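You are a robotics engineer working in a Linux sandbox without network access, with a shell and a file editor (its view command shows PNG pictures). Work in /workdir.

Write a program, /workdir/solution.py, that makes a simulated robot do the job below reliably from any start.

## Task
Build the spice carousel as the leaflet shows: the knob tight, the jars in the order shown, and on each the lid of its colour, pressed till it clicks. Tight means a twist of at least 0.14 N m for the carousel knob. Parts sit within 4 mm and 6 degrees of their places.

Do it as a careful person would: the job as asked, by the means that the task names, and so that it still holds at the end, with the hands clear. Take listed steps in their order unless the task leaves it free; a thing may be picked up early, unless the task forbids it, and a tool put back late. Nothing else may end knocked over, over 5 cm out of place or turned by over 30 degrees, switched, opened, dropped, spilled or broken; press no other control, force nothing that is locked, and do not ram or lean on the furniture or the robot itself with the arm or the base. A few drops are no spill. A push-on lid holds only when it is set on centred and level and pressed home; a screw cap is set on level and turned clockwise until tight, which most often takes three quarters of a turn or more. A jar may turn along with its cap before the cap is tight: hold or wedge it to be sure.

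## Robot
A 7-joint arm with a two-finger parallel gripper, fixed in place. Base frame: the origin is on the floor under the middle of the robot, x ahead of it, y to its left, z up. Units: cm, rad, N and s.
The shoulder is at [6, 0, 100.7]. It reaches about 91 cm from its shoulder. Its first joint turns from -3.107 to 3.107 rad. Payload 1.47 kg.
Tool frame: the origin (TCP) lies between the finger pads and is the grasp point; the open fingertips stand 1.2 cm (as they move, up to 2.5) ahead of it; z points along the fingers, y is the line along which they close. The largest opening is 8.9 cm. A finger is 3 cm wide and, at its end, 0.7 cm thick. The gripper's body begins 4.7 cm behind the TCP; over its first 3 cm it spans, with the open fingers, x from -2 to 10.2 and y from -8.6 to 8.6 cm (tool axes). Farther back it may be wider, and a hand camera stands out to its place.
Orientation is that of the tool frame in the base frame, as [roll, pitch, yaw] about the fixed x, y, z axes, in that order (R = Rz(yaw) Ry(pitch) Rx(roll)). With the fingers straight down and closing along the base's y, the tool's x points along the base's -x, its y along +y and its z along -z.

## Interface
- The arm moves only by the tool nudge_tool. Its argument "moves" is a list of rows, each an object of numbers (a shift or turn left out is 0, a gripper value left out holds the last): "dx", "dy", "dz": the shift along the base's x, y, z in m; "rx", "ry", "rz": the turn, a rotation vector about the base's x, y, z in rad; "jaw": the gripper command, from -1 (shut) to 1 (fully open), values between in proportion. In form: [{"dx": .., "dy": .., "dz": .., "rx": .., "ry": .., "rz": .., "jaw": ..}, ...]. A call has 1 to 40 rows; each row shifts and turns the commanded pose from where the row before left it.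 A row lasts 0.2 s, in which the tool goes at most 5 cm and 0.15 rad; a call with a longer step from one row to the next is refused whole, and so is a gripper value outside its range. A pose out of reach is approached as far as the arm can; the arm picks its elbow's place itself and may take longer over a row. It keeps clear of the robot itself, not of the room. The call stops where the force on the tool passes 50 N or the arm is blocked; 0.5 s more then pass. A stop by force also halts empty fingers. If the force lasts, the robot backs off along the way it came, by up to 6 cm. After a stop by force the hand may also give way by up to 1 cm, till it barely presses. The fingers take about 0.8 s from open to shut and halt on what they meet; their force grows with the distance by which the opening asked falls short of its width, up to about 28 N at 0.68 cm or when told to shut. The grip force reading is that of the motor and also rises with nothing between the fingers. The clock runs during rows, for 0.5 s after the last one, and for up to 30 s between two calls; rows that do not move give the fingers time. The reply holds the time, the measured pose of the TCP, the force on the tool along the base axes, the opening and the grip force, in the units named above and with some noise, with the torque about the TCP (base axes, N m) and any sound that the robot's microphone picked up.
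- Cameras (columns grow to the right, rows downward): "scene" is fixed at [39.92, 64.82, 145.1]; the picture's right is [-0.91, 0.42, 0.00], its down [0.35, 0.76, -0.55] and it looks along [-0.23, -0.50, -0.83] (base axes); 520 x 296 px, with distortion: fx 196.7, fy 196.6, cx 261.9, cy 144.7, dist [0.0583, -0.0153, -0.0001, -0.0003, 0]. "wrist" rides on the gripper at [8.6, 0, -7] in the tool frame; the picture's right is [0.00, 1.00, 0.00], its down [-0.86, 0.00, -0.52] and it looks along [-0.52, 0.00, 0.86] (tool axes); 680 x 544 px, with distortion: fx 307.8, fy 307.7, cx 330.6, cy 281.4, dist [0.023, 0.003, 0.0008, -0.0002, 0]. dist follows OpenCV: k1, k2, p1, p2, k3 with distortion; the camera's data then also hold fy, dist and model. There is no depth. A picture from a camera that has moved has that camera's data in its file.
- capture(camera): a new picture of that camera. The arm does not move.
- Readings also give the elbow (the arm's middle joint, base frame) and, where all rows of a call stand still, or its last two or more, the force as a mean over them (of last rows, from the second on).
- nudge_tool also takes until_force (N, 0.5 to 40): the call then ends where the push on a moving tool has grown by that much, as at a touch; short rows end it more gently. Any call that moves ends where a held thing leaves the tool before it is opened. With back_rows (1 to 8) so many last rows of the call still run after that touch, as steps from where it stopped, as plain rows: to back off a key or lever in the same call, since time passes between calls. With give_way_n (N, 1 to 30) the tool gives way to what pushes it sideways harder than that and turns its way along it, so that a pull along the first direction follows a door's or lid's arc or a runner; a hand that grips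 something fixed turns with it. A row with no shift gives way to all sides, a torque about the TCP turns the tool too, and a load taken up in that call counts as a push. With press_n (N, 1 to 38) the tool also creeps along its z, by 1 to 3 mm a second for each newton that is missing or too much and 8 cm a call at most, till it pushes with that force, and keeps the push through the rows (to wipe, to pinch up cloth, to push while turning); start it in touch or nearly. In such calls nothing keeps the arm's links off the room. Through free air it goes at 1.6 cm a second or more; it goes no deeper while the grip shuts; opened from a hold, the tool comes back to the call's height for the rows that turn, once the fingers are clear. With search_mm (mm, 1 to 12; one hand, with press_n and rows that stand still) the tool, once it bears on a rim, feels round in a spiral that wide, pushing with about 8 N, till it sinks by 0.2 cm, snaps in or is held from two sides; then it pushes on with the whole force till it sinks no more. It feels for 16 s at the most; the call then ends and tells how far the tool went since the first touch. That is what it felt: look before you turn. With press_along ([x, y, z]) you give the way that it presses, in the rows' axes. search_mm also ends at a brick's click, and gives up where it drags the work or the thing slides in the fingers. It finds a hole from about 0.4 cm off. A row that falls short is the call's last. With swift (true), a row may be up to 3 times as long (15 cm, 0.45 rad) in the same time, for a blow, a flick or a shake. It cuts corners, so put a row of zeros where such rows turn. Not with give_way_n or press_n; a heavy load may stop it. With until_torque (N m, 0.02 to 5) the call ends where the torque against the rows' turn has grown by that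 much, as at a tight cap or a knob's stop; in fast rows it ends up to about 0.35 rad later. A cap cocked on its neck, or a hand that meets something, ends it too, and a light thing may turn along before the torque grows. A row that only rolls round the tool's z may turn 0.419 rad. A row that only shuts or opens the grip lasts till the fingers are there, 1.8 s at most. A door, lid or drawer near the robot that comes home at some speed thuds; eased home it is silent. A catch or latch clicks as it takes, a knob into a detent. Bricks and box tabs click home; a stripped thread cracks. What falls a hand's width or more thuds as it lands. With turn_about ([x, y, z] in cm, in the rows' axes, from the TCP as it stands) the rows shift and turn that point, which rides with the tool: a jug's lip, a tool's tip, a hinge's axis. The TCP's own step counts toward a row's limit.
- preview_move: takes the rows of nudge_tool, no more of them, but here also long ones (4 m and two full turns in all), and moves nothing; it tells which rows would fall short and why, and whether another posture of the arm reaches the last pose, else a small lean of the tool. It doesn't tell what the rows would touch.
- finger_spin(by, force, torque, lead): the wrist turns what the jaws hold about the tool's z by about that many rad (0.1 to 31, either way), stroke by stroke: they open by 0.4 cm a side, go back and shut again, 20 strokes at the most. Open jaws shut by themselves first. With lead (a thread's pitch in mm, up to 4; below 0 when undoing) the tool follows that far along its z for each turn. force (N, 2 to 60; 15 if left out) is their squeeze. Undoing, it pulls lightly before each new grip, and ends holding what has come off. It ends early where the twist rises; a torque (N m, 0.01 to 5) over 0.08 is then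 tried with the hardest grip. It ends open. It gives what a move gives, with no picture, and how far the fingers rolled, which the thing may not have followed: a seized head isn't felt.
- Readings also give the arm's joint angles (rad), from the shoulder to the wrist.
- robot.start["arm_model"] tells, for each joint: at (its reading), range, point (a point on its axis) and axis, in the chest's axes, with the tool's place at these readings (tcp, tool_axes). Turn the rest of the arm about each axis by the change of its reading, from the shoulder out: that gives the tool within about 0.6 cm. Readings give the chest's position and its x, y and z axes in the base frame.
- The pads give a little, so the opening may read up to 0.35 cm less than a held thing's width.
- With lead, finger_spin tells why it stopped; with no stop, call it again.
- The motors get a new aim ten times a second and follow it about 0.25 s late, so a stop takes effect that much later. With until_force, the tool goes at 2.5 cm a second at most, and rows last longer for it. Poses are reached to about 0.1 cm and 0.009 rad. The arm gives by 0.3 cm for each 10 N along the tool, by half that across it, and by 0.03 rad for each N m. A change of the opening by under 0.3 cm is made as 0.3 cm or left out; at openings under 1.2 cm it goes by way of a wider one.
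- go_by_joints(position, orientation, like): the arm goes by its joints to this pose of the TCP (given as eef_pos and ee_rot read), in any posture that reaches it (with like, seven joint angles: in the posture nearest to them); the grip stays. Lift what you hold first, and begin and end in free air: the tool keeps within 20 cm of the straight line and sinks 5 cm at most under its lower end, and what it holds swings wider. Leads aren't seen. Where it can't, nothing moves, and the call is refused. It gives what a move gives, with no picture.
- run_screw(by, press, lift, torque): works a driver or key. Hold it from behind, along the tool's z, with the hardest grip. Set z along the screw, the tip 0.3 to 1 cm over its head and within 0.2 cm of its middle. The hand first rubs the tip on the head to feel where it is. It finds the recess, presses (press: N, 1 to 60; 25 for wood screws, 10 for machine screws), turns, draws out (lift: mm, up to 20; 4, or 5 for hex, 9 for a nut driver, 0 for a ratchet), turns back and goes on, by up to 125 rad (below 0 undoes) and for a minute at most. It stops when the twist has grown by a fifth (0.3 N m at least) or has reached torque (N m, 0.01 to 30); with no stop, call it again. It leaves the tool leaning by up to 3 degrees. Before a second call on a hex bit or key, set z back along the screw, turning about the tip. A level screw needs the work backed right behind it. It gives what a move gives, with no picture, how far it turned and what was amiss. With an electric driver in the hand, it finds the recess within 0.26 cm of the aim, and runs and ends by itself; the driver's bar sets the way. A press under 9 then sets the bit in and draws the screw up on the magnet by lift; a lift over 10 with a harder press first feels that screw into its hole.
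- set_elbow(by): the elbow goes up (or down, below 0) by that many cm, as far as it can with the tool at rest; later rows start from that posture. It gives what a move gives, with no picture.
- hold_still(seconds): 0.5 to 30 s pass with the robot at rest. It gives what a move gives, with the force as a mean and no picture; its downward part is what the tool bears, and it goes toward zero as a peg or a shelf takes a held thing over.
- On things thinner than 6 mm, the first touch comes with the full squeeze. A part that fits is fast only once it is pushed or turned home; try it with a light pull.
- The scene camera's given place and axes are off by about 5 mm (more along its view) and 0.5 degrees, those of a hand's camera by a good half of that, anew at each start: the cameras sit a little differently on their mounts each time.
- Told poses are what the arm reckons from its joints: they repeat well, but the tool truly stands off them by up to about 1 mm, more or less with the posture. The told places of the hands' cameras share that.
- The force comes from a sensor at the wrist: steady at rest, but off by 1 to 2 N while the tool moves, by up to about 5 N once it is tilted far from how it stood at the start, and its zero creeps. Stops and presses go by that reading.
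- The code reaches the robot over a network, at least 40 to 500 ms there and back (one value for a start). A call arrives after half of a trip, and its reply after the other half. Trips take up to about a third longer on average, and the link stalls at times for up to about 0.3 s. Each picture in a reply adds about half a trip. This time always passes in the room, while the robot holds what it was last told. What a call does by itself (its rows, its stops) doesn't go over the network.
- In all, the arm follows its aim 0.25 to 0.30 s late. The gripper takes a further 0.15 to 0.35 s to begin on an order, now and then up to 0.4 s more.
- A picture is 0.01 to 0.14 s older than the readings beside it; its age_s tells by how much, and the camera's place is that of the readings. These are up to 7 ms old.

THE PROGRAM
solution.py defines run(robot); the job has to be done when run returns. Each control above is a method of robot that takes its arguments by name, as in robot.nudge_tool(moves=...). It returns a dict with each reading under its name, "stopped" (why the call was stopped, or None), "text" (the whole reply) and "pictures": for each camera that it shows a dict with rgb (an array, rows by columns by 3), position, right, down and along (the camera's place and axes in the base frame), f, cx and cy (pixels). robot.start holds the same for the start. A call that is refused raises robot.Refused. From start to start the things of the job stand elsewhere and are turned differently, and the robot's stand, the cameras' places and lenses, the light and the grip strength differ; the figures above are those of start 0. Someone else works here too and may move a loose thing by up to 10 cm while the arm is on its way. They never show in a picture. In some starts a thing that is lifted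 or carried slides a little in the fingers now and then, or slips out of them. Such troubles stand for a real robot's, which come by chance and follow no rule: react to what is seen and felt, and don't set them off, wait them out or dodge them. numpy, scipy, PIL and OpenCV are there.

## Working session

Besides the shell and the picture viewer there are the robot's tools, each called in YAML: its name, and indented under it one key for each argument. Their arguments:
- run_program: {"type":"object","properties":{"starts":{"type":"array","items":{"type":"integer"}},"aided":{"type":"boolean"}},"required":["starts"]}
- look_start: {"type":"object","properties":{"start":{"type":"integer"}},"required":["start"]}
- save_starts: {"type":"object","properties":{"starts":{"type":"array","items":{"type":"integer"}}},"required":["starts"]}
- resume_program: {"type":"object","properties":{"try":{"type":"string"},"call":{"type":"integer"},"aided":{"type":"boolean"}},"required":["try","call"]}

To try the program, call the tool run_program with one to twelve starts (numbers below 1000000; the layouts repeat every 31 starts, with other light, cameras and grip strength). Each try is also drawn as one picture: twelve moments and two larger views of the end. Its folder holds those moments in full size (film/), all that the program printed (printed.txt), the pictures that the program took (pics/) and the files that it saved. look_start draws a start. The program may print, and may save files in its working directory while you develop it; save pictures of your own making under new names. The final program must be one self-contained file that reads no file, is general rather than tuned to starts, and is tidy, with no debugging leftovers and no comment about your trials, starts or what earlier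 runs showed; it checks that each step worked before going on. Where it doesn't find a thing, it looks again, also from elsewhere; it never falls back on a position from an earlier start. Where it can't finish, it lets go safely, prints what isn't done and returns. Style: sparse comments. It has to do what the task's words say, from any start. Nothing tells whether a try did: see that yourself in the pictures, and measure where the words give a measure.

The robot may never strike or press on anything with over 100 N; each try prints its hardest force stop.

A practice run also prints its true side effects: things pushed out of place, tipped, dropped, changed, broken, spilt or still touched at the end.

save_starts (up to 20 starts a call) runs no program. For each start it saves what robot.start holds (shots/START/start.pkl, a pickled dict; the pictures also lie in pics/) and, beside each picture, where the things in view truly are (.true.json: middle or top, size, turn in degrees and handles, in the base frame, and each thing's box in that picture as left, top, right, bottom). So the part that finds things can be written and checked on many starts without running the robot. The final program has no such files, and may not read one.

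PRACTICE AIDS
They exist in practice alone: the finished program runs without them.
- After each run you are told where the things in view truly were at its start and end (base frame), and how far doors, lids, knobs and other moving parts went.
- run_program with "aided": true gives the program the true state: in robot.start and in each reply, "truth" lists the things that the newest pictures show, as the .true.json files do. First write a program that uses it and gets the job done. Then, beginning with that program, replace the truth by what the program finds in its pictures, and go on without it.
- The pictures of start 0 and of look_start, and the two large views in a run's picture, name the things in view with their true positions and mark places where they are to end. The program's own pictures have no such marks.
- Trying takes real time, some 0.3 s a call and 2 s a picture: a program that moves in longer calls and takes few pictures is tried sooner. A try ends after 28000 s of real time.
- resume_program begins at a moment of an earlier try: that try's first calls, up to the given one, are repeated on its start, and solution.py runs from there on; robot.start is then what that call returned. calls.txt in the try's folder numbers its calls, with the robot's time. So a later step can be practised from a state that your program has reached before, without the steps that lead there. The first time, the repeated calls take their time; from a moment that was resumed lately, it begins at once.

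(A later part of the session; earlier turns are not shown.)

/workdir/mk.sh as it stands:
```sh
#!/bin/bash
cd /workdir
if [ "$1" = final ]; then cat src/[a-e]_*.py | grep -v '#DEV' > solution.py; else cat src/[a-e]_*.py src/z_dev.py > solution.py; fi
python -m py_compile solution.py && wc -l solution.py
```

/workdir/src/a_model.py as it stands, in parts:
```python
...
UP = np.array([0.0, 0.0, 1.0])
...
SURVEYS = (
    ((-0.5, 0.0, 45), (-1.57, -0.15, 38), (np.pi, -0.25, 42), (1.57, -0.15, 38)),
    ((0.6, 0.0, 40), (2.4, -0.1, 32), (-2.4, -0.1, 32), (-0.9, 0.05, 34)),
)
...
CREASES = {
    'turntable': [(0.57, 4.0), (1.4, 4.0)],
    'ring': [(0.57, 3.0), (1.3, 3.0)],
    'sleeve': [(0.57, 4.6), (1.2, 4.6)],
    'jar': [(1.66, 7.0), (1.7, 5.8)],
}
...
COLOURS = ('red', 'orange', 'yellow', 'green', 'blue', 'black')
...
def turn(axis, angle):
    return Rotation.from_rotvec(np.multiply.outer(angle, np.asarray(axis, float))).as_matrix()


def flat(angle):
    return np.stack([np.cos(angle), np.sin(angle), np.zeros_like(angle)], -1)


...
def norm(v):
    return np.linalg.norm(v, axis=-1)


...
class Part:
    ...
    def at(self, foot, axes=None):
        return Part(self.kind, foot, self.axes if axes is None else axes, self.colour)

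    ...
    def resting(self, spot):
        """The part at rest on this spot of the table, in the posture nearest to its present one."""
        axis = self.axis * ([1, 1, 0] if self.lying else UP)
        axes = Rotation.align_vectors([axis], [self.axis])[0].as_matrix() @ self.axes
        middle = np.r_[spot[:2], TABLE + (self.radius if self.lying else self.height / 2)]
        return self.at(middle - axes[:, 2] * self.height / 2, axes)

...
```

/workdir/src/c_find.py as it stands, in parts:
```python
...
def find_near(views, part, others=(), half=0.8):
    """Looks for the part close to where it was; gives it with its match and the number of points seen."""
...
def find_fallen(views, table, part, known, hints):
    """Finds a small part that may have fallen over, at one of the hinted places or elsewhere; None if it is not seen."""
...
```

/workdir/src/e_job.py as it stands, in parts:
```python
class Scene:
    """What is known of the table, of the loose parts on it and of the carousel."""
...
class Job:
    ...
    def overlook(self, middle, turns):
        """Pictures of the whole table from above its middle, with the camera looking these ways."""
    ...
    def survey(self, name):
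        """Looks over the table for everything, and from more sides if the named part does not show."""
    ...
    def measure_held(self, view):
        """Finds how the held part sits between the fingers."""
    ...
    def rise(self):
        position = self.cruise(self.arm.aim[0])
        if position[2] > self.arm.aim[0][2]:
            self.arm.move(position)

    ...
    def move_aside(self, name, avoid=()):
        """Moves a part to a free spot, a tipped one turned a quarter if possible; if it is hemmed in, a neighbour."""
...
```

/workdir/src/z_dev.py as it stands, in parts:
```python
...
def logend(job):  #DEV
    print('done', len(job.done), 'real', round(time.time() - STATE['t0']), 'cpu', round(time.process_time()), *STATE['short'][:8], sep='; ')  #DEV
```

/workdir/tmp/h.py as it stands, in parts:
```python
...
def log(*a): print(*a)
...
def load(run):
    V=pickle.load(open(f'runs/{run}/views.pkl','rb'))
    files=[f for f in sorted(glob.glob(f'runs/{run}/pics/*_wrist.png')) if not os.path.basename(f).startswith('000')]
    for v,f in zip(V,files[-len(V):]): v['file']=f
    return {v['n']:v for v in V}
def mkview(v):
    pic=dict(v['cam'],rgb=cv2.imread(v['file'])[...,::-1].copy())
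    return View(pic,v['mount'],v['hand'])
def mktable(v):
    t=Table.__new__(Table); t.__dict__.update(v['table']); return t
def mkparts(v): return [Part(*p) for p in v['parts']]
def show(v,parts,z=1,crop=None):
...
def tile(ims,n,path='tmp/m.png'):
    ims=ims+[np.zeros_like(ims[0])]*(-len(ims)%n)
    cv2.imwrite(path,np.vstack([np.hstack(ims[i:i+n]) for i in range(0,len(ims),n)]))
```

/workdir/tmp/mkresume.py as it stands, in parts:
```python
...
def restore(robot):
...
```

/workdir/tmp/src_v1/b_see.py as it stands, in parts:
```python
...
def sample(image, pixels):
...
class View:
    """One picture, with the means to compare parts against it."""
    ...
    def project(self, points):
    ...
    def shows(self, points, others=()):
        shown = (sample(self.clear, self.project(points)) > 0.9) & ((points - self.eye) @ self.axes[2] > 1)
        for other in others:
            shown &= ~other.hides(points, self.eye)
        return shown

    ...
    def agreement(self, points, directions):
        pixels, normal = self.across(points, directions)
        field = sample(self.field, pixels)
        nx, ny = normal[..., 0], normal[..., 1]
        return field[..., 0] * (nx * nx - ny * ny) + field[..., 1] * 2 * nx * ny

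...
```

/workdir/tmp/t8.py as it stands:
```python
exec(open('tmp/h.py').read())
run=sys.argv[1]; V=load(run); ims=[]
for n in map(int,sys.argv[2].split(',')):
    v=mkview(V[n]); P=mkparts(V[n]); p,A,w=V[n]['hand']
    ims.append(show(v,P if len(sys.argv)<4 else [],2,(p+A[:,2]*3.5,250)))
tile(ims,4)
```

View /workdir/tmp/m.png

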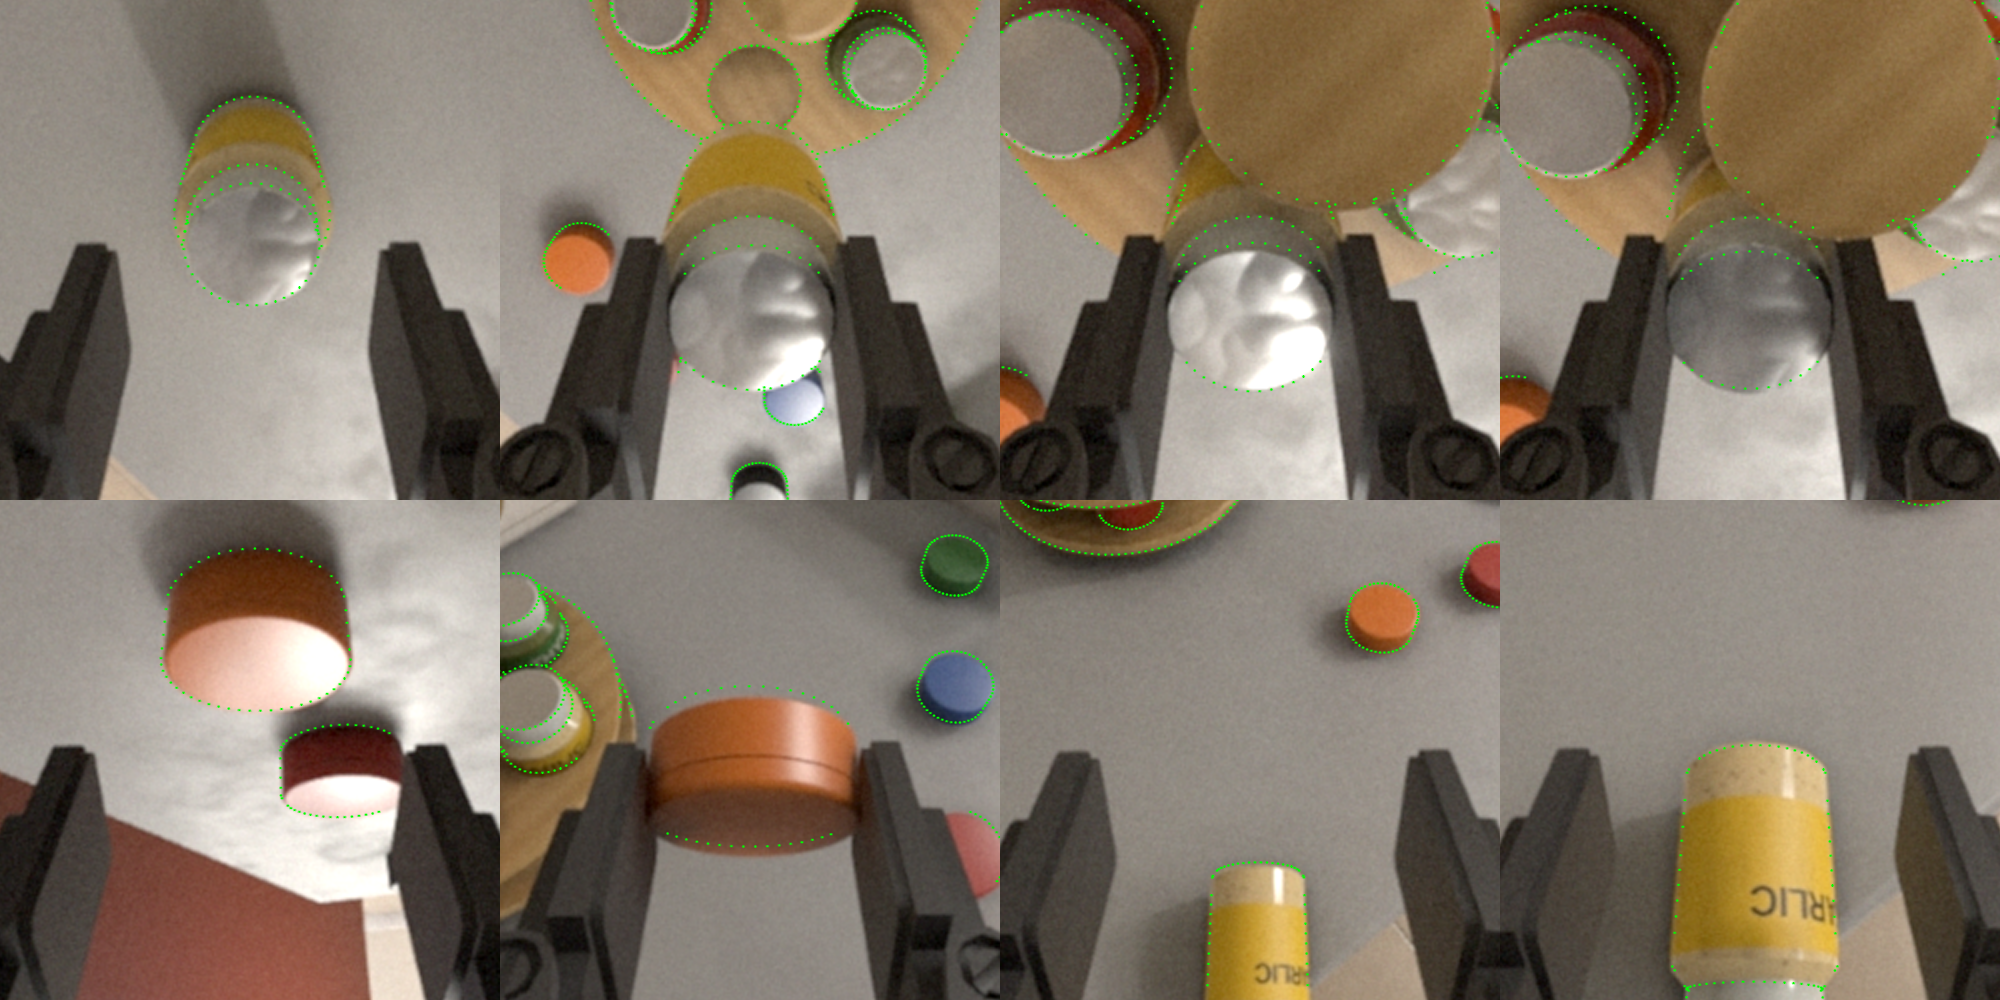

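```bash
cd /workdir; tail -2 runs/017_start20/calls.txt; cat > tmp/t9.py <<'E'
exec(open('tmp/h.py').read())
for run in ('016_start3','016_start8','016_start15'):
    V=load(run); n=sorted(V)
    views=[mkview(V[k]) for k in n if V[k]['table'] is None][-4:]
    first=[k for k in n if V[k]['table'] is not None and len(V[k]['parts'])>10][0]
    P=mkparts(V[first])
    views=[View(dict(V[k]['cam'],rgb=cv2.imread(V[k]['file'])[...,::-1].copy()),V[first]['mount'],V[k]['hand']) for k in n if k<first][-4:]
    hs=np.arange(0.6,5.4,0.1); ang=np.linspace(0,6.28,60,endpoint=False)
    for p in P:
        if p.kind!='jar': continue
        sc=[]
        for h in hs:
            a=[]
            for v in views:
                pts=p.foot+2.1*flat(ang)+h*UP; ok=v.shows(pts,P)&((flat(ang)*(v.eye-pts)).sum(1)/norm(v.eye-pts)>0.3)
                a.append(v.agreement(pts[ok],flat(ang+np.pi/2)[ok]))
            a=np.concatenate(a); sc.append(a.mean() if len(a) else 0)
        sc=np.array(sc); lo=hs<3
        print(p.name,'%.1f %.2f | %.1f %.2f'%(hs[lo][sc[lo].argmax()],sc[lo].max(),hs[~lo][sc[~lo].argmax()],sc[~lo].max()),end='; ')
    print()
E
python tmp/t9.py
cat > tmp/b_flip.py <<'E'
def run(robot):
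    job=restore(robot); sc=job.scene
    try:
        job.rise()
        job.survey('orange lid')
        p=sc.loose['orange lid']; sc.loose['orange lid']=p.at(p.foot,turn((1,0,0),np.pi)).resting(p.middle)
        for name,n in (('black lid',2),('red lid',1),('blue lid',2),('green lid',1)):
            p=sc.loose[name]
            sc.loose[name]=p.at(p.foot,turn((1,0,0),np.pi)).resting(p.foot)
            for i in range(n):
                job.move_aside(name)
            p=sc.loose[name]; sc.loose[name]=p.at(p.foot,p.axes@turn((1,0,0),np.pi)).resting(p.middle)
    except Trouble as t:
        log('TROUBLE',t)
    job.held=None
    for turns in SURVEYS: job.overlook(sc.table.origin,turns)
    logend(job)
E
./mk.sh; python tmp/mkresume.py 017_start20 44 tmp/b_flip.py
```

```text
226 687.4 s nudge_tool
227 690.2 s nudge_tool
orange jar 1.5 0.75 | 4.9 0.44; red jar 0.6 0.54 | 5.0 0.19; yellow jar 1.6 0.52 | 5.2 0.67; green jar 1.7 0.39 | 3.8 0.49; black jar 0.6 0.33 | 4.5 0.30; blue jar 1.6 0.84 | 5.2 0.78; 
orange jar 1.5 0.69 | 3.6 0.51; red jar 0.6 0.34 | 3.8 0.41; yellow jar 1.5 0.61 | 5.1 0.66; black jar 0.6 0.19 | 4.6 0.31; green jar 0.6 0.16 | 4.6 0.31; blue jar 1.5 0.80 | 5.2 0.81; 
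red jar 0.6 0.50 | 3.8 0.50; yellow jar 1.6 0.60 | 5.2 0.63; orange jar 1.5 0.72 | 4.9 0.39; green jar 1.5 0.45 | 4.7 0.32; blue jar 1.6 0.88 | 5.2 0.80; black jar 0.6 0.18 | 3.9 0.52; 
1629 solution.py
```

resume_program:
  try: "017_start20"
  call: 227

```text
start 20: the program ran to its end; ended at 873 s after 76 calls; force stops 0; side effects: none; picture: runs/018_start20/film.png
truly, at the start (base frame, cm): carousel base middle [75.9, 6.2, 81.3], turned 170.0 degrees; bamboo turntable middle [73.0, 27.7, 76.0], turned -98.0 degrees; bamboo jar ring middle [76.5, -13.8, 75.5], turned -83.0 degrees; steel sleeve middle [57.7, -5.7, 76.3], turned -40.0 degrees; red spice jar middle [49.9, 20.7, 77.5], turned -152.0 degrees; yellow spice jar middle [47.9, 13.5, 77.5], turned 20.0 degrees; green spice jar middle [43.1, 35.6, 77.5], turned 82.0 degrees; orange spice jar middle [58.0, 19.3, 77.5], turned -156.0 degrees; blue spice jar middle [57.9, 31.2, 77.5], turned -100.0 degrees; black spice jar middle [50.2, 36.4, 77.5], turned 164.0 degrees; carousel knob middle [55.2, 9.7, 75.6], turned 3.0 degrees; red jar lid middle [51.6, -8.2, 74.8], turned -69.0 degrees; yellow jar lid middle [77.6, -29.8, 74.8], turned -119.0 degrees; green jar lid middle [63.4, 5.3, 74.8], turned -81.0 degrees; orange jar lid middle [53.3, 0.3, 74.8], turned 0.0 degrees; blue jar lid middle [57.7, -16.5, 74.8], turned 148.0 degrees
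truly, at the end (base frame, cm): bamboo turntable middle [74.0, 6.6, 77.8], turned -98.0 degrees; bamboo jar ring middle [74.1, 6.7, 81.3], turned -84.0 degrees; steel sleeve middle [74.1, 6.8, 85.1], turned -31.0 degrees; red spice jar middle [68.6, 9.0, 80.1], turned -152.0 degrees; yellow spice jar middle [69.5, 3.3, 80.1], turned 67.0 degrees; green spice jar middle [74.9, 0.9, 80.1], turned 119.0 degrees; orange spice jar middle [79.6, 4.5, 80.1], turned -156.0 degrees; blue spice jar middle [78.7, 10.3, 80.1], turned -104.0 degrees; black spice jar middle [73.3, 12.6, 80.1], turned -76.0 degrees; carousel knob middle [74.0, 6.7, 89.1], turned 8.0 degrees; red jar lid middle [55.8, 17.6, 76.1], turned -38.0 degrees; yellow jar lid middle [77.7, -30.1, 74.8], turned -124.0 degrees; green jar lid middle [63.4, -24.7, 74.8], turned -51.0 degrees; orange jar lid middle [58.2, -5.5, 74.8], turned -115.0 degrees; blue jar lid middle [79.9, -25.5, 74.8], turned -17.0 degrees; black jar lid middle [54.7, 5.2, 74.8], turned -172.0 degrees
done; 0; real; 184; cpu; 14; 59 TROUBLE the blue lid left the fingers
```

```bash
cd /workdir; cat > tmp/t10.py <<'E'
exec(open('tmp/h.py').read())
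class FA: pass
def test(v):
    j=Job.__new__(Job); j.arm=FA(); j.arm.position,j.arm.axes,j.arm.width=v['hand']; j.held=Part(*v['held'])
    j.scene=Scene(mktable(v),COLOURS); j.scene.loose={p.name:p for p in mkparts(v)[:-1]}
    h0=j.held; j.measure_held(mkview(v)); return (j.held.foot-h0.foot)
def log(*a): L.append(a)
for cre in ([],[(2.1,1.55)],[(2.1,1.55),(2.1,5.15)]):
    CREASES['jar']=[(1.66, 7.0), (1.7, 5.8)]+cre
    R=[];S=[]
    for run in ('016_start3','016_start8','016_start15','016_start20','017_start20'):
        for n,v in load(run).items():
            if v['held'] and v['held'][0]=='jar' and not (run[:3]=='017' and n!=30):
                L=[]; R.append(test(v)); S.append(max(L[-1][3]))
    R=np.array(R); print(cre,'mean',R.mean(0),'std',R.std(0),'score',np.mean(S),np.min(S)); print(R[:,0])
E
python tmp/t10.py
```

```text
[] mean [-0.02  0.06  0.03] std [0.09 0.05 0.07] score 0.5429277394269234 0.4104503775435165
[-0.07 -0.05  0.03 -0.08 -0.01 -0.06  0.01  0.03  0.01  0.02  0.07  0.01 -0.05  0.03 -0.02 -0.04  0.08  0.01 -0.07  0.07  0.04 -0.02 -0.01 -0.41]
[(2.1, 1.55)] mean [0.02 0.06 0.02] std [0.04 0.05 0.07] score 0.5694939747942463 0.49311786438665445
[-0.05 -0.03  0.03 -0.05 -0.   -0.02  0.03  0.05  0.02  0.05  0.08  0.03 -0.03  0.05  0.02 -0.02  0.08  0.02 -0.04  0.09  0.04 -0.01  0.01  0.12]
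[(2.1, 1.55), (2.1, 5.15)] mean [ 0.02  0.06 -0.  ] std [0.05 0.05 0.08] score 0.5670546965689597 0.47351553615841335
[-0.05 -0.03  0.03 -0.05 -0.    0.04  0.02  0.05  0.04  0.05  0.08  0.03 -0.02  0.05  0.02 -0.05  0.08  0.01 -0.04  0.08  0.06 -0.    0.02  0.13]
```

```bash
cd /workdir; sed -i "s/'jar': \[(1.66, 7.0), (1.7, 5.8)\],/'jar': [(1.66, 7.0), (1.7, 5.8), (2.1, 1.55)],/" src/a_model.py; grep -v option runs/018_start20/log.txt | tr -s ' ' | sed -E "s/'stopped': 'stopped in//; s/ e \[[^]]*\]//" | cut -c1-175 | sed -n '7,90p'; python - <<'E'
exec(open('tmp/h.py').read())
V=load('018_start20'); print(list(V))
E
```

```text
eef_pos: [52.1, 7.52, 118.9]
ee_rot: [-3.14, 0.0, 2.746]
ft_force: [-0.3, 0.3, 0.9]
ft_torque: [-0.03, -0.04, 0.02]
width: 8.88
grip_force: 0
5 . 705.50 [ 57.14 11.14 111.94] F [0.3 0.1 0.6] w 8.88 q [ 2.39 -0.32 -2.02 1.4 -0.14 1.56 -1.32] 
7 . 709.30 [ 63.74 5.81 116.07] F [-0.1 -0.1 0.8] w 8.88 q [ 2.53 -0.28 -2.25 1.32 -0.25 1.4 0.14] 
9 . 713.10 [ 58.38 -0.76 112.05] F [ 0.2 -0.2 1.4] w 8.88 q [ 2.55 -0.23 -2.37 1.39 -0.31 1.59 1.63] 
10 seated orange lid [-0.05 -0.36] 0.30 185 colour 0.47
10 carousel [74.03 6.75] moved [-0.03 0.02] -0.00 score 0.48 1334
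10 stock 6 of 6 red lid[51.5 -8.3] blue lid[ 57.6 -16.6] yellow lid[ 77.6 -29.9] green lid[ 63.4 -24.8] black lid[ 50.1 -22.4] orange lid[58.1 -5.6]
10 move aside black lid [ 0. 0. -1.] 0.01 0.45 -2.15
11 . 728.00 [ 50.65 -22.12 94.18] F [0.2 0. 0.8] w 5.81 q [ 2.27 -0.43 -2.44 1.64 -0.56 1.54 -0.58] 
12 confirm black lid [0.21 0.25] 0.65 57 colour 0.05
13 . 734.50 [ 50.73 -21.92 80.51] F [-0.1 -0.2 0.4] w 5.81 q [ 2.3 -0.63 -2.51 1.77 -0.69 1.29 -0.41] 
14 confirm black lid [-0.04 -0.05] 0.74 56 colour 0.04
15 . 736.90 [ 50.73 -21.88 77.05] F [ 0.2 -0.3 0.4] w 5.81 q [ 2.32 -0.69 -2.55 1.78 -0.73 1.23 -0.39] 
16 . 739.00 [ 50.78 -21.86 77.07] F [0. 0. 0.3] w 4.21 q [ 2.33 -0.69 -2.55 1.78 -0.73 1.24 -0.39] 
16 grip black lid 4.21 0.45
17 . 739.90 [ 50.69 -21.85 78.55] F [ 0. -0.4 0.1] w 4.21 q [ 2.31 -0.67 -2.53 1.78 -0.72 1.26 -0.4 ] 
17 aside [54.45 5.28 74. ] -1.12 2.25 0.02
18 . 745.70 [52.82 6.9 96.2 ] F [ 0.1 -0.4 2.1] w 4.21 q [ 2.06 1.19 -1.62 2.54 0.28 0.35 1.14] 
19 held black lid [-0.09 -0.09 0.01 0.05 -0. ] [0.79 0.79] [-0.09 -0.09 0.01]
20 . 747.40 [52.97 6.83 85.74] F [ 0. -0.5 2. ] w 4.21 q [ 1.93 1.27 -1.31 2.53 0.38 0.21 1.31] 
21 . 752.00 [52.97 6.9 76.82] F [-0.4 -0.2 2.8] w 4.21 q [ 1.83 1.41 -1.09 2.45 0.46 0.13 1.45] { row 3: the force on the tool changed by as much as was aske', 'stopped in row
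21 set down black lid [-0.02 0.1 0.04] stopped in row 3: the force on the tool changed by as much as was asked; the commanded pose now lies on the row's line, as far along as 
22 . 753.50 [52.97 6.91 76.82] F [-0.2 -0.6 2.2] w 5.89 q [ 1.83 1.41 -1.09 2.45 0.46 0.13 1.45] 
23 . 755.50 [52.89 6.89 95.17] F [-0.2 -0.5 2. ] w 5.89 q [ 2.05 1.2 -1.59 2.54 0.32 0.34 1.14] 
23 move aside black lid [ 0.71 -0.7 0. ] 0.14 0.45 2.25
23 elbow 26.21 [ -1.81 26.7 111.31]
24 . 757.90 [52.94 6.89 95.13] F [ 0.1 -0.8 2.1] w 5.89 q [ 2.35 0.12 -1.85 2.43 -1.35 0.97 2.28] {'out of reach, approached as fa': 'row 1'}
24 elbow after [ 8.08 5. 130.01] t: 757.9
eef_pos: [52.94, 6.89, 95.13]
ee_rot: [-3.138, -1.119, -0.789]
ft_force: [0.1, -0.8, 2.1]
ft_torque: [0.22, 0.23, 0.09]
width: 5.89
grip_forc
25 . 761.40 [55.73 3.94 95.09] F [0. 0.4 0. ] w 5.89 q [ 2.5 -0.48 -2.41 1.59 0.02 1.49 0.85] 
26 confirm black lid [0.18 0.03] 0.77 56 colour 0.35
27 . 767.30 [55.91 4.02 83. ] F [0.1 0.3 0.1] w 5.89 q [ 2.53 -0.63 -2.47 1.74 -0.05 1.21 0.85] 
28 confirm black lid [-0.04 0.01] 0.81 58 colour 0.27
29 . 770.60 [55.9 4.05 77.29] F [ 0.1 0.4 -0.2] w 5.89 q [ 2.57 -0.72 -2.51 1.77 -0.1 1.09 0.83] 
30 . 772.70 [55.91 4.04 77.29] F [ 0.1 0. -0.1] w 4.16 q [ 2.57 -0.72 -2.51 1.77 -0.1 1.09 0.83] 
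30 grip black lid 4.16 0.45
31 . 773.60 [55.89 4.04 78.75] F [ 0.2 0.2 -0.4] w 4.16 q [ 2.55 -0.7 -2.5 1.77 -0.1 1.12 0.84] 
31 aside [54.45 5.28 74. ] -1.12 2.25 0.02
32 . 778.40 [53.56 6.08 97.57] F [ 0. -0.4 1.9] w 4.16 q [ 2.19 0.48 -1.82 2.44 -1.08 0.65 2.08] 
33 held black lid [-0.12 -0.27 0.01 0.09 -0. ] [0.8 0.7] [-0.81 0.06 0.04]
34 . 780.20 [53.9 5.92 85.65] F [ 0. -0.3 2.1] w 4.16 q [ 1.71 0.71 -1.31 2.43 -1.17 0.44 2.44] 
35 . 784.80 [53.91 5.96 76.76] F [-0.3 -0.3 3.7] w 4.16 q [ 1.55 0.98 -1.1 2.35 -1.16 0.31 2.66] { row 3: the force on the tool changed by as much as was aske', 'stopped in ro
35 set down black lid [ 0.03 -0.01 0.06] stopped in row 3: the force on the tool changed by as much as was asked; the commanded pose now lies on the row's line, as far along a
36 . 786.40 [53.91 5.96 76.76] F [ 0.3 -0.5 2.3] w 5.75 q [ 1.55 0.98 -1.1 2.35 -1.16 0.31 2.66] 
37 . 788.40 [53.9 5.97 95.12] F [-0.3 -0.5 1.8] w 5.75 q [ 2.06 0.46 -1.69 2.44 -1.11 0.64 2.15] 
37 move aside red lid [ 0. 0. -1.] 0.01 0.45 -2.96
37 elbow 11.99 [ 4.59 13.49 127.2 ]
38 . 790.00 [53.92 5.92 95.12] F [-0.1 -0.8 1.9] w 5.75 q [ 2.21 0.14 -1.75 2.41 -1.36 0.92 2.26] {'out of reach, approached as fa': 'row 1'}
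38 elbow after [ 8.29 5.6 129.8 ] t: 790.0
eef_pos: [53.92, 5.92, 95.12]
ee_rot: [-3.135, -1.112, -0.794]
ft_force: [-0.1, -0.8, 1.9]
ft_torque: [0.23, 0.2, 0.1]
width: 5.75
grip_force
39 . 793.80 [52.07 -8.31 95.1 ] F [ 0.1 -0.1 0.2] w 5.75 q [ 2.52 -0.45 -2.54 1.55 -0.25 1.67 0.02] 
40 confirm red lid [ 0.21 -0.02] 0.75 57 colour 0.06
41 . 800.60 [52.27 -8.28 80.5 ] F [ 0.3 -0.1 0.1] w 5.75 q [ 2.48 -0.66 -2.51 1.72 -0.4 1.37 0.13] 
42 confirm red lid [-0.08 0.11] 0.75 57 colour 0.07
43 . 803.00 [52.18 -8.23 77.06] F [-0.2 0.3 0.2] w 5.75 q [ 2.48 -0.72 -2.52 1.73 -0.45 1.31 0.16] 
44 . 805.10 [52.18 -8.23 77.08] F [ 0.3 0. -0.2] w 4.16 q [ 2.48 -0.72 -2.52 1.73 -0.45 1.31 0.16] 
44 grip red lid 4.16 0.45
45 . 806.00 [52.21 -8.17 78.57] F [0.1 0. 0. ] w 4.16 q [ 2.48 -0.69 -2.52 1.73 -0.42 1.33 0.14] 
45 aside [55.98 17.28 74. ] -1.12 -2.56 0.32
46 . 811.60 [54.72 15.54 96.16] F [0.5 0.5 0. ] w 4.16 q [ 2.56 0.12 -2.48 2.46 1.8 0.8 -2.25] 
47 held red lid [-0.07 -0.16 0. -0.02 -0. ] [0.86 0.86] [-0.07 -0.16 0. ]
48 . 813.40 [54.8 15.62 85.61] F [0.4 0.7 0.2] w 4.16 q [ 2.51 -0.26 -2.42 2.43 1.98 0.69 -2.7 ] 
49 . 818.00 [54.8 15.64 76.7 ] F [0.1 0.3 1.1] w 4.16 q [ 2.59 -0.58 -2.54 2.33 2.08 0.68 -3.02] { row 3: the force on the tool changed by as much as was aske', 'stopped in ro
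49 set down red lid [0.05 0. 0.05] stopped in row 3: the force on the tool changed by as much as was asked; the commanded pose now lies on the row's line, as far along as the 
50 . 819.60 [54.8 15.64 76.7 ] F [0.6 0.8 0. ] w 5.89 q [ 2.59 -0.58 -2.54 2.33 2.08 0.68 -3.02] 
51 . 821.50 [54.76 15.72 95.14] F [ 0.4 0.8 -0.4] w 5.89 q [ 2.41 0.1 -2.33 2.46 1.83 0.8 -2.3 ] 
51 move aside blue lid [ 0. 0. -1.] 0.01 0.45 -3.09
52 . 826.00 [ 58.18 -16.8 95.05] F [ 0.3 0. -0.6] w 5.89 q [ 2.47 -0.84 -2.42 0.99 -0.43 1.91 0.19] 
53 confirm blue lid [0.15 0.07] 0.69 57 colour 0.03
[3, 6, 8, 10, 12, 14, 19, 26, 28, 33, 40, 42, 47, 53, 55, 61, 63, 65, 67, 69, 71, 73, 76]
```

```bash
cd /workdir; grep -v option runs/018_start20/log.txt | tr -s ' ' | sed -E "s/'stopped': 'stopped in//; s/ e \[[^]]*\]//" | cut -c1-200 | grep -E '^([0-4]|5[4-9]|6[0-2]) '; python tmp/t8.py 018_start20 28,33,47,55 x; python - <<'E'
exec(open('tmp/h.py').read())
V=load('018_start20')
a=cv2.imread('tmp/m.png')
rows=[]
for spot in ([54.7,5.2,75],[55.8,17.6,76],[58.2,-5.5,75],[79.9,-25.5,75]):
    rows+=[show(mkview(V[n]),[],3,(spot,125)) for n in (61,63,65,67)]
tile(rows,8,'tmp/m2.png')
cv2.imwrite('tmp/m.png',np.vstack([a,cv2.imread('tmp/m2.png')]))
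E
```

```text
0 . 692.00 [54.61 3.73 76.76] e 0 F [-0.5 -0.9 3.1] w 4.21 q [ 0.48 0.5 -0.04 2.32 -1.74 1.02 2.79] { row 3: the force on the tool changed by as much as was aske', 'stopped in row 3': 'the force on th
1 . 694.10 [54.6 3.79 95.36] F [-0.2 -0.6 1.6] w 4.21 q [ 0.46 -0.03 -0.03 2.42 -1.49 1.01 2.28] 
2 . 701.00 [ 52.1 7.47 118.94] F [-0.1 -0.3 0.8] w 8.88 q [ 2.22 -0.73 -1.23 1.27 -0.78 2.02 -2.04] {'heard': 'thud'}
3 elbow -13.74 [ 21. -11.47 123.7 ]
4 . 702.80 [ 52.1 7.52 118.9 ] F [-0.3 0.3 0.9] w 8.88 q [ 2.11 -0.22 -1.73 1.32 -0.22 1.78 -2.42] {'out of reach, approached as fa': 'row 1'}
4 elbow after [ 14.11 -3.5 129.07] t: 702.8
54 . 832.80 [ 58.31 -16.74 80.58] F [ 0.3 -0.1 0. ] w 5.89 q [ 2.43 -0.95 -2.48 1.24 -0.48 1.58 0.22] 
55 confirm blue lid [-0.04 0.02] 0.74 57 colour 0.02
56 . 835.20 [ 58.32 -16.55 77.03] F [0.3 0. 0. ] w 5.89 q [ 2.43 -1. -2.48 1.25 -0.51 1.52 0.24] 
57 . 837.30 [ 58.32 -16.54 77.05] F [ 0.4 -0.1 0. ] w 4.21 q [ 2.43 -1. -2.48 1.25 -0.51 1.52 0.24] 
57 grip blue lid 4.21 0.45
58 . 838.20 [ 58.26 -16.65 78.5 ] F [ 0. -0.1 -0.4] w 4.21 q [ 2.44 -0.97 -2.5 1.25 -0.47 1.54 0.23] 
58 aside [ 54.37 -17.22 74. ] -1.12 -2.54 0.14
59 . 840.50 [ 58.08 -16.64 96.15] F [0.4 0. 0.6] w 0.00 q [ 2.45 -0.78 -2.42 1.05 -0.41 1.87 0.17] { row 7: the held thing left the tool; the commanded pose is ', 'stopped in row 7': 'the held thing l
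59 TROUBLE the blue lid left the fingers
60 . 846.60 [ 52.11 7.55 119. ] F [-0.2 0.3 0.8] w 8.88 q [ 2.13 -0.21 -1.76 1.31 -0.21 1.78 -2.42] 
62 . 849.50 [ 57.01 11.1 111.99] F [0. 0. 0.5] w 8.88 q [ 2.37 -0.33 -2. 1.4 -0.15 1.57 -1.32] 
```

View /workdir/tmp/m.png

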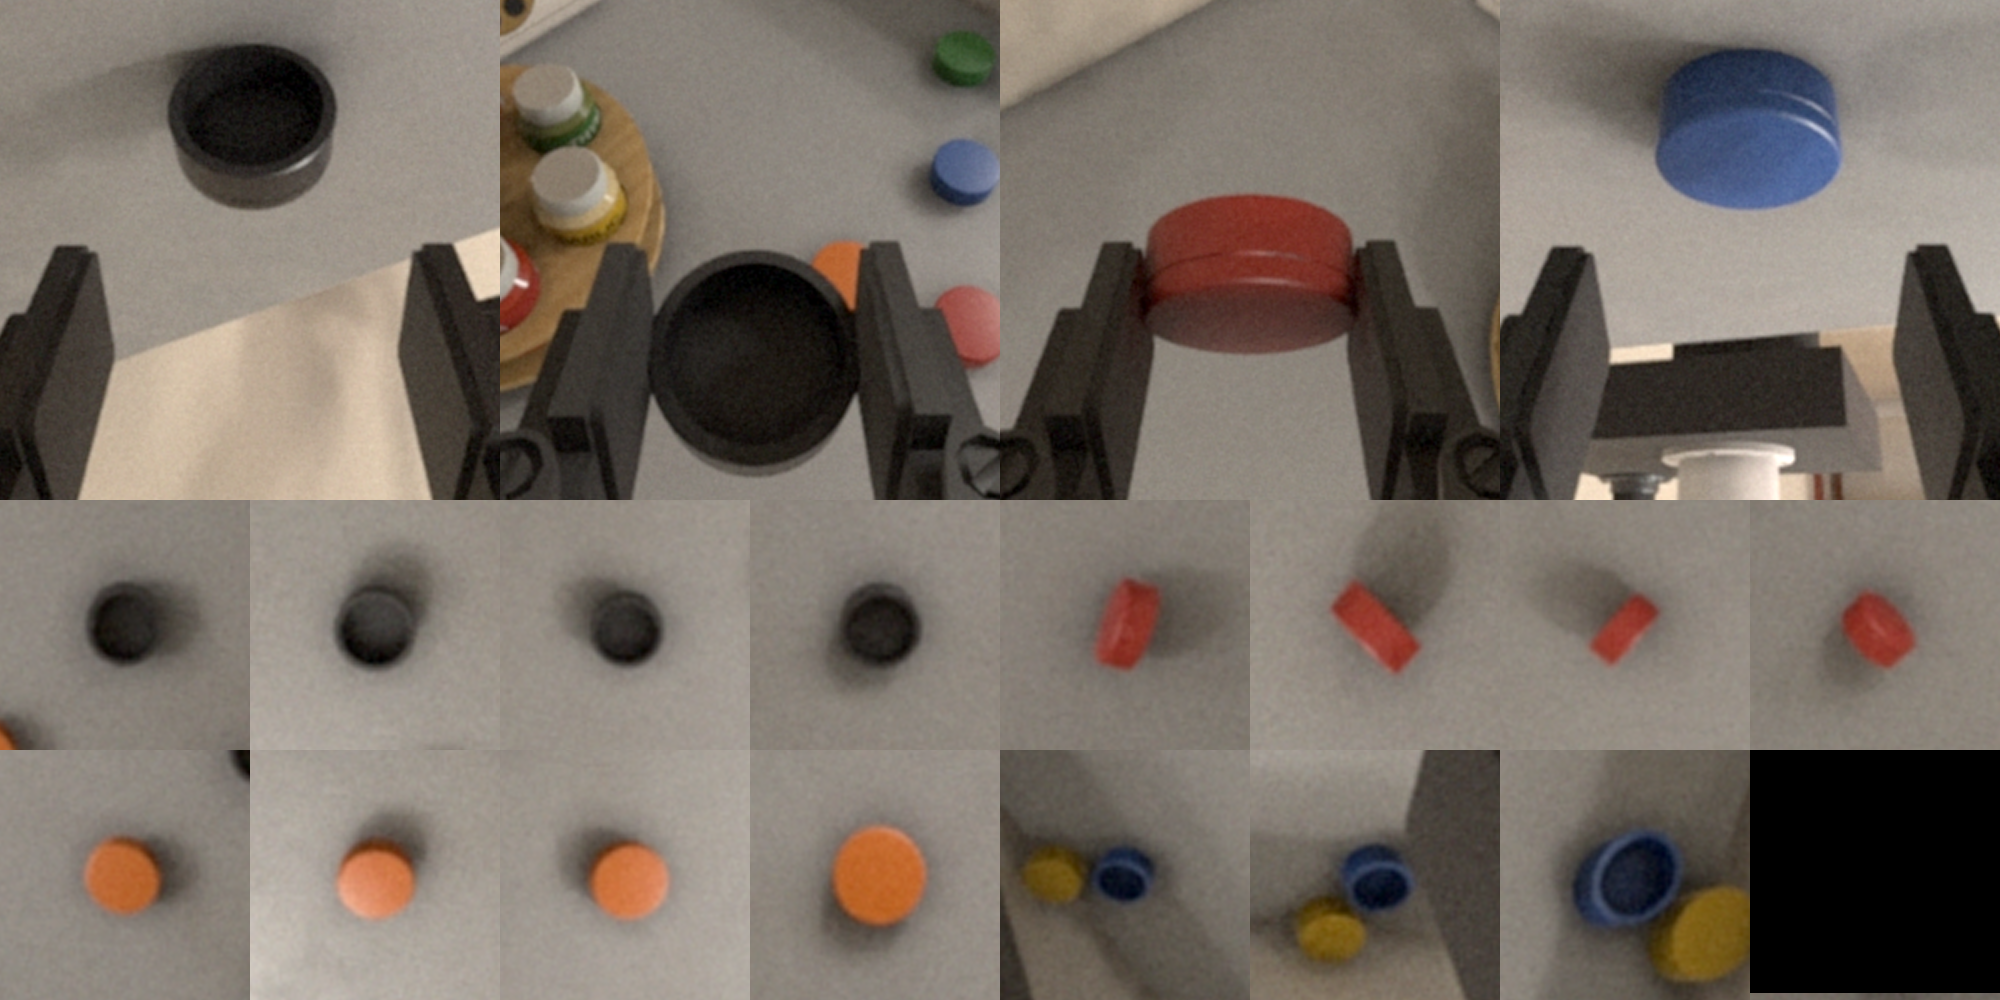

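```bash
cd /workdir; cat > tmp/t11.py <<'E'
exec(open('tmp/h.py').read())
def face(views,part,height):
    around=flat(np.linspace(0,2*np.pi,24,endpoint=False)); out=[]
    for view in views:
        c=part.foot+height*part.axis; s=view.eye-c; f=(s@part.axis)/norm(s)*(1 if height else -1)
        rings=c+(np.array([0.9,1.4,1.92])[:,None,None]*around)@part.axes.T
        ok=view.shows(rings.reshape(-1,3)).reshape(3,-1).all(0)
        if f>0.25 and ok.sum()>8:
            L=np.log(sample(view.smooth,view.project(rings[:,ok])).mean(-1))
            out.append((f,np.mean(L[2]-L[1]),np.mean(L[2]-L[0]),np.median(L[2]-L[1]),norm(s)))
    return out
R={}
for run in ('016_start3','016_start8','016_start15','016_start20'):
    V=load(run); first=[k for k in V if V[k]['table'] is not None and len(V[k]['parts'])>10][0]
    for n,v in V.items():
        P=mkparts(v if n>=first else V[first]); 
        if n<first: v=dict(v,mount=V[first]['mount'])
        if v['held']: continue
        view=mkview(v)
        for p in P:
            if p.kind=='lid' and p.foot[2]<75 and view.shows(p.middle[None]+UP,[q for q in P if q is not p])[0]:
                q,s,c=find_near([view],p,P,0.3)
                if s>0.4:
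                    for o in face([view],q,1.7): R.setdefault((p.colour,0 if o[4]<20 else 1 if o[4]<32 else 2),[]).append(o)
for k in sorted(R): a=np.array(R[k]); print(k,len(a),'mean',a[:,1:4].mean(0),'max',a[:,1:4].max(0))
V=load('018_start20'); views=[mkview(V[n]) for n in (61,63,65,67,69,71,73,76)]
for c,s in (('black',[54.7,5.2]),('blue',[79.9,-25.5])):
    p=Part('lid',UP,turn((1,0,0),np.pi),c).resting(np.array(s)); p=find_near(views,p)[0]
    print(c,np.array(face(views,p,0)))
p=mkparts(V[28]); p=[q for q in p if q.name=='black lid'][0]; print(face([mkview(V[28]),mkview(V[26])],p,1.7),face([mkview(V[28])],p,0))
p=Part('lid',UP,turn(UP,0)@turn((0,1,0),np.pi/2),'red'); T=mktable(V[61]); p=find_fallen(views[:4],T,p,[q for q in mkparts(V[61]) if q.name!='red lid'],[]); print(np.array(face(views,p,0)),np.array(face(views,p,1.7)))
E
python tmp/t11.py | grep -v option
```

```text
('black', 0) 5 mean [-0.02 -0.02 -0.03] max [0.05 0.06 0.05]
('black', 1) 30 mean [0.04 0.05 0.03] max [0.2  0.39 0.22]
('black', 2) 79 mean [0.02 0.01 0.03] max [0.31 0.32 0.26]
('blue', 0) 3 mean [-0.13 -0.2  -0.13] max [-0.08 -0.12 -0.06]
('blue', 1) 7 mean [-0.04 -0.04 -0.05] max [0.01 0.02 0.05]
('blue', 2) 78 mean [-0.08 -0.09 -0.06] max [0.04 0.04 0.08]
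('green', 0) 7 mean [-0.02 -0.02 -0.01] max [0.07 0.09 0.06]
('green', 1) 19 mean [0.01 0.01 0.  ] max [0.06 0.06 0.06]
('green', 2) 82 mean [-0.01 -0.03 -0.  ] max [0.13 0.14 0.18]
('orange', 0) 8 mean [ 0. -0. -0.] max [0.04 0.04 0.03]
('orange', 1) 28 mean [0.   0.01 0.  ] max [0.05 0.06 0.06]
('orange', 2) 96 mean [-0.03 -0.03 -0.02] max [0.08 0.11 0.09]
('red', 0) 5 mean [0.02 0.02 0.  ] max [0.04 0.08 0.02]
('red', 1) 24 mean [-0.   -0.01 -0.01] max [0.04 0.05 0.05]
('red', 2) 88 mean [-0.01 -0.01  0.01] max [0.12 0.12 0.15]
('yellow', 0) 7 mean [ 0.    0.01 -0.  ] max [0.04 0.08 0.04]
('yellow', 1) 17 mean [ 0.   -0.01 -0.01] max [0.03 0.03 0.03]
('yellow', 2) 77 mean [-0.06 -0.07 -0.05] max [0.04 0.06 0.05]
black [[ 0.97  1.04  0.71  1.12 51.95]
 [ 0.96  1.09  0.67  1.04 46.81]
 [ 0.95  0.84  0.58  0.93 51.98]
 [ 0.95  1.03  0.67  1.06 46.99]
 [ 0.96  1.09  0.76  1.03 47.24]
 [ 0.92  1.3   0.72  0.99 41.71]
 [ 0.92  1.21  0.7   1.07 41.62]
 [ 0.95  1.18  0.8   1.25 41.29]]
blue [[ 0.7   0.85  1.26  0.88 72.03]
 [ 0.67  0.77  1.15  0.82 67.2 ]
 [ 0.83  1.22  1.01  1.21 59.66]
 [ 0.75  1.29  1.41  1.37 60.54]
 [ 0.66  1.23  1.37  1.28 57.62]
 [ 0.59  0.89  1.4   1.   65.93]]
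[(np.float64(0.7881157794903594), np.float32(1.3726377), np.float32(1.3182989), np.float32(1.1848917), np.float64(15.328862482610678)), (np.float64(0.48900125534552763), np.float32(1.8477592), np.float32(1.6789422), np.float32(1.6207387), np.float64(24.640557697234104))] []
[[ 0.35  0.09  0.12  0.09 51.23]
 [ 0.44  0.1   0.13  0.11 50.65]] []
```

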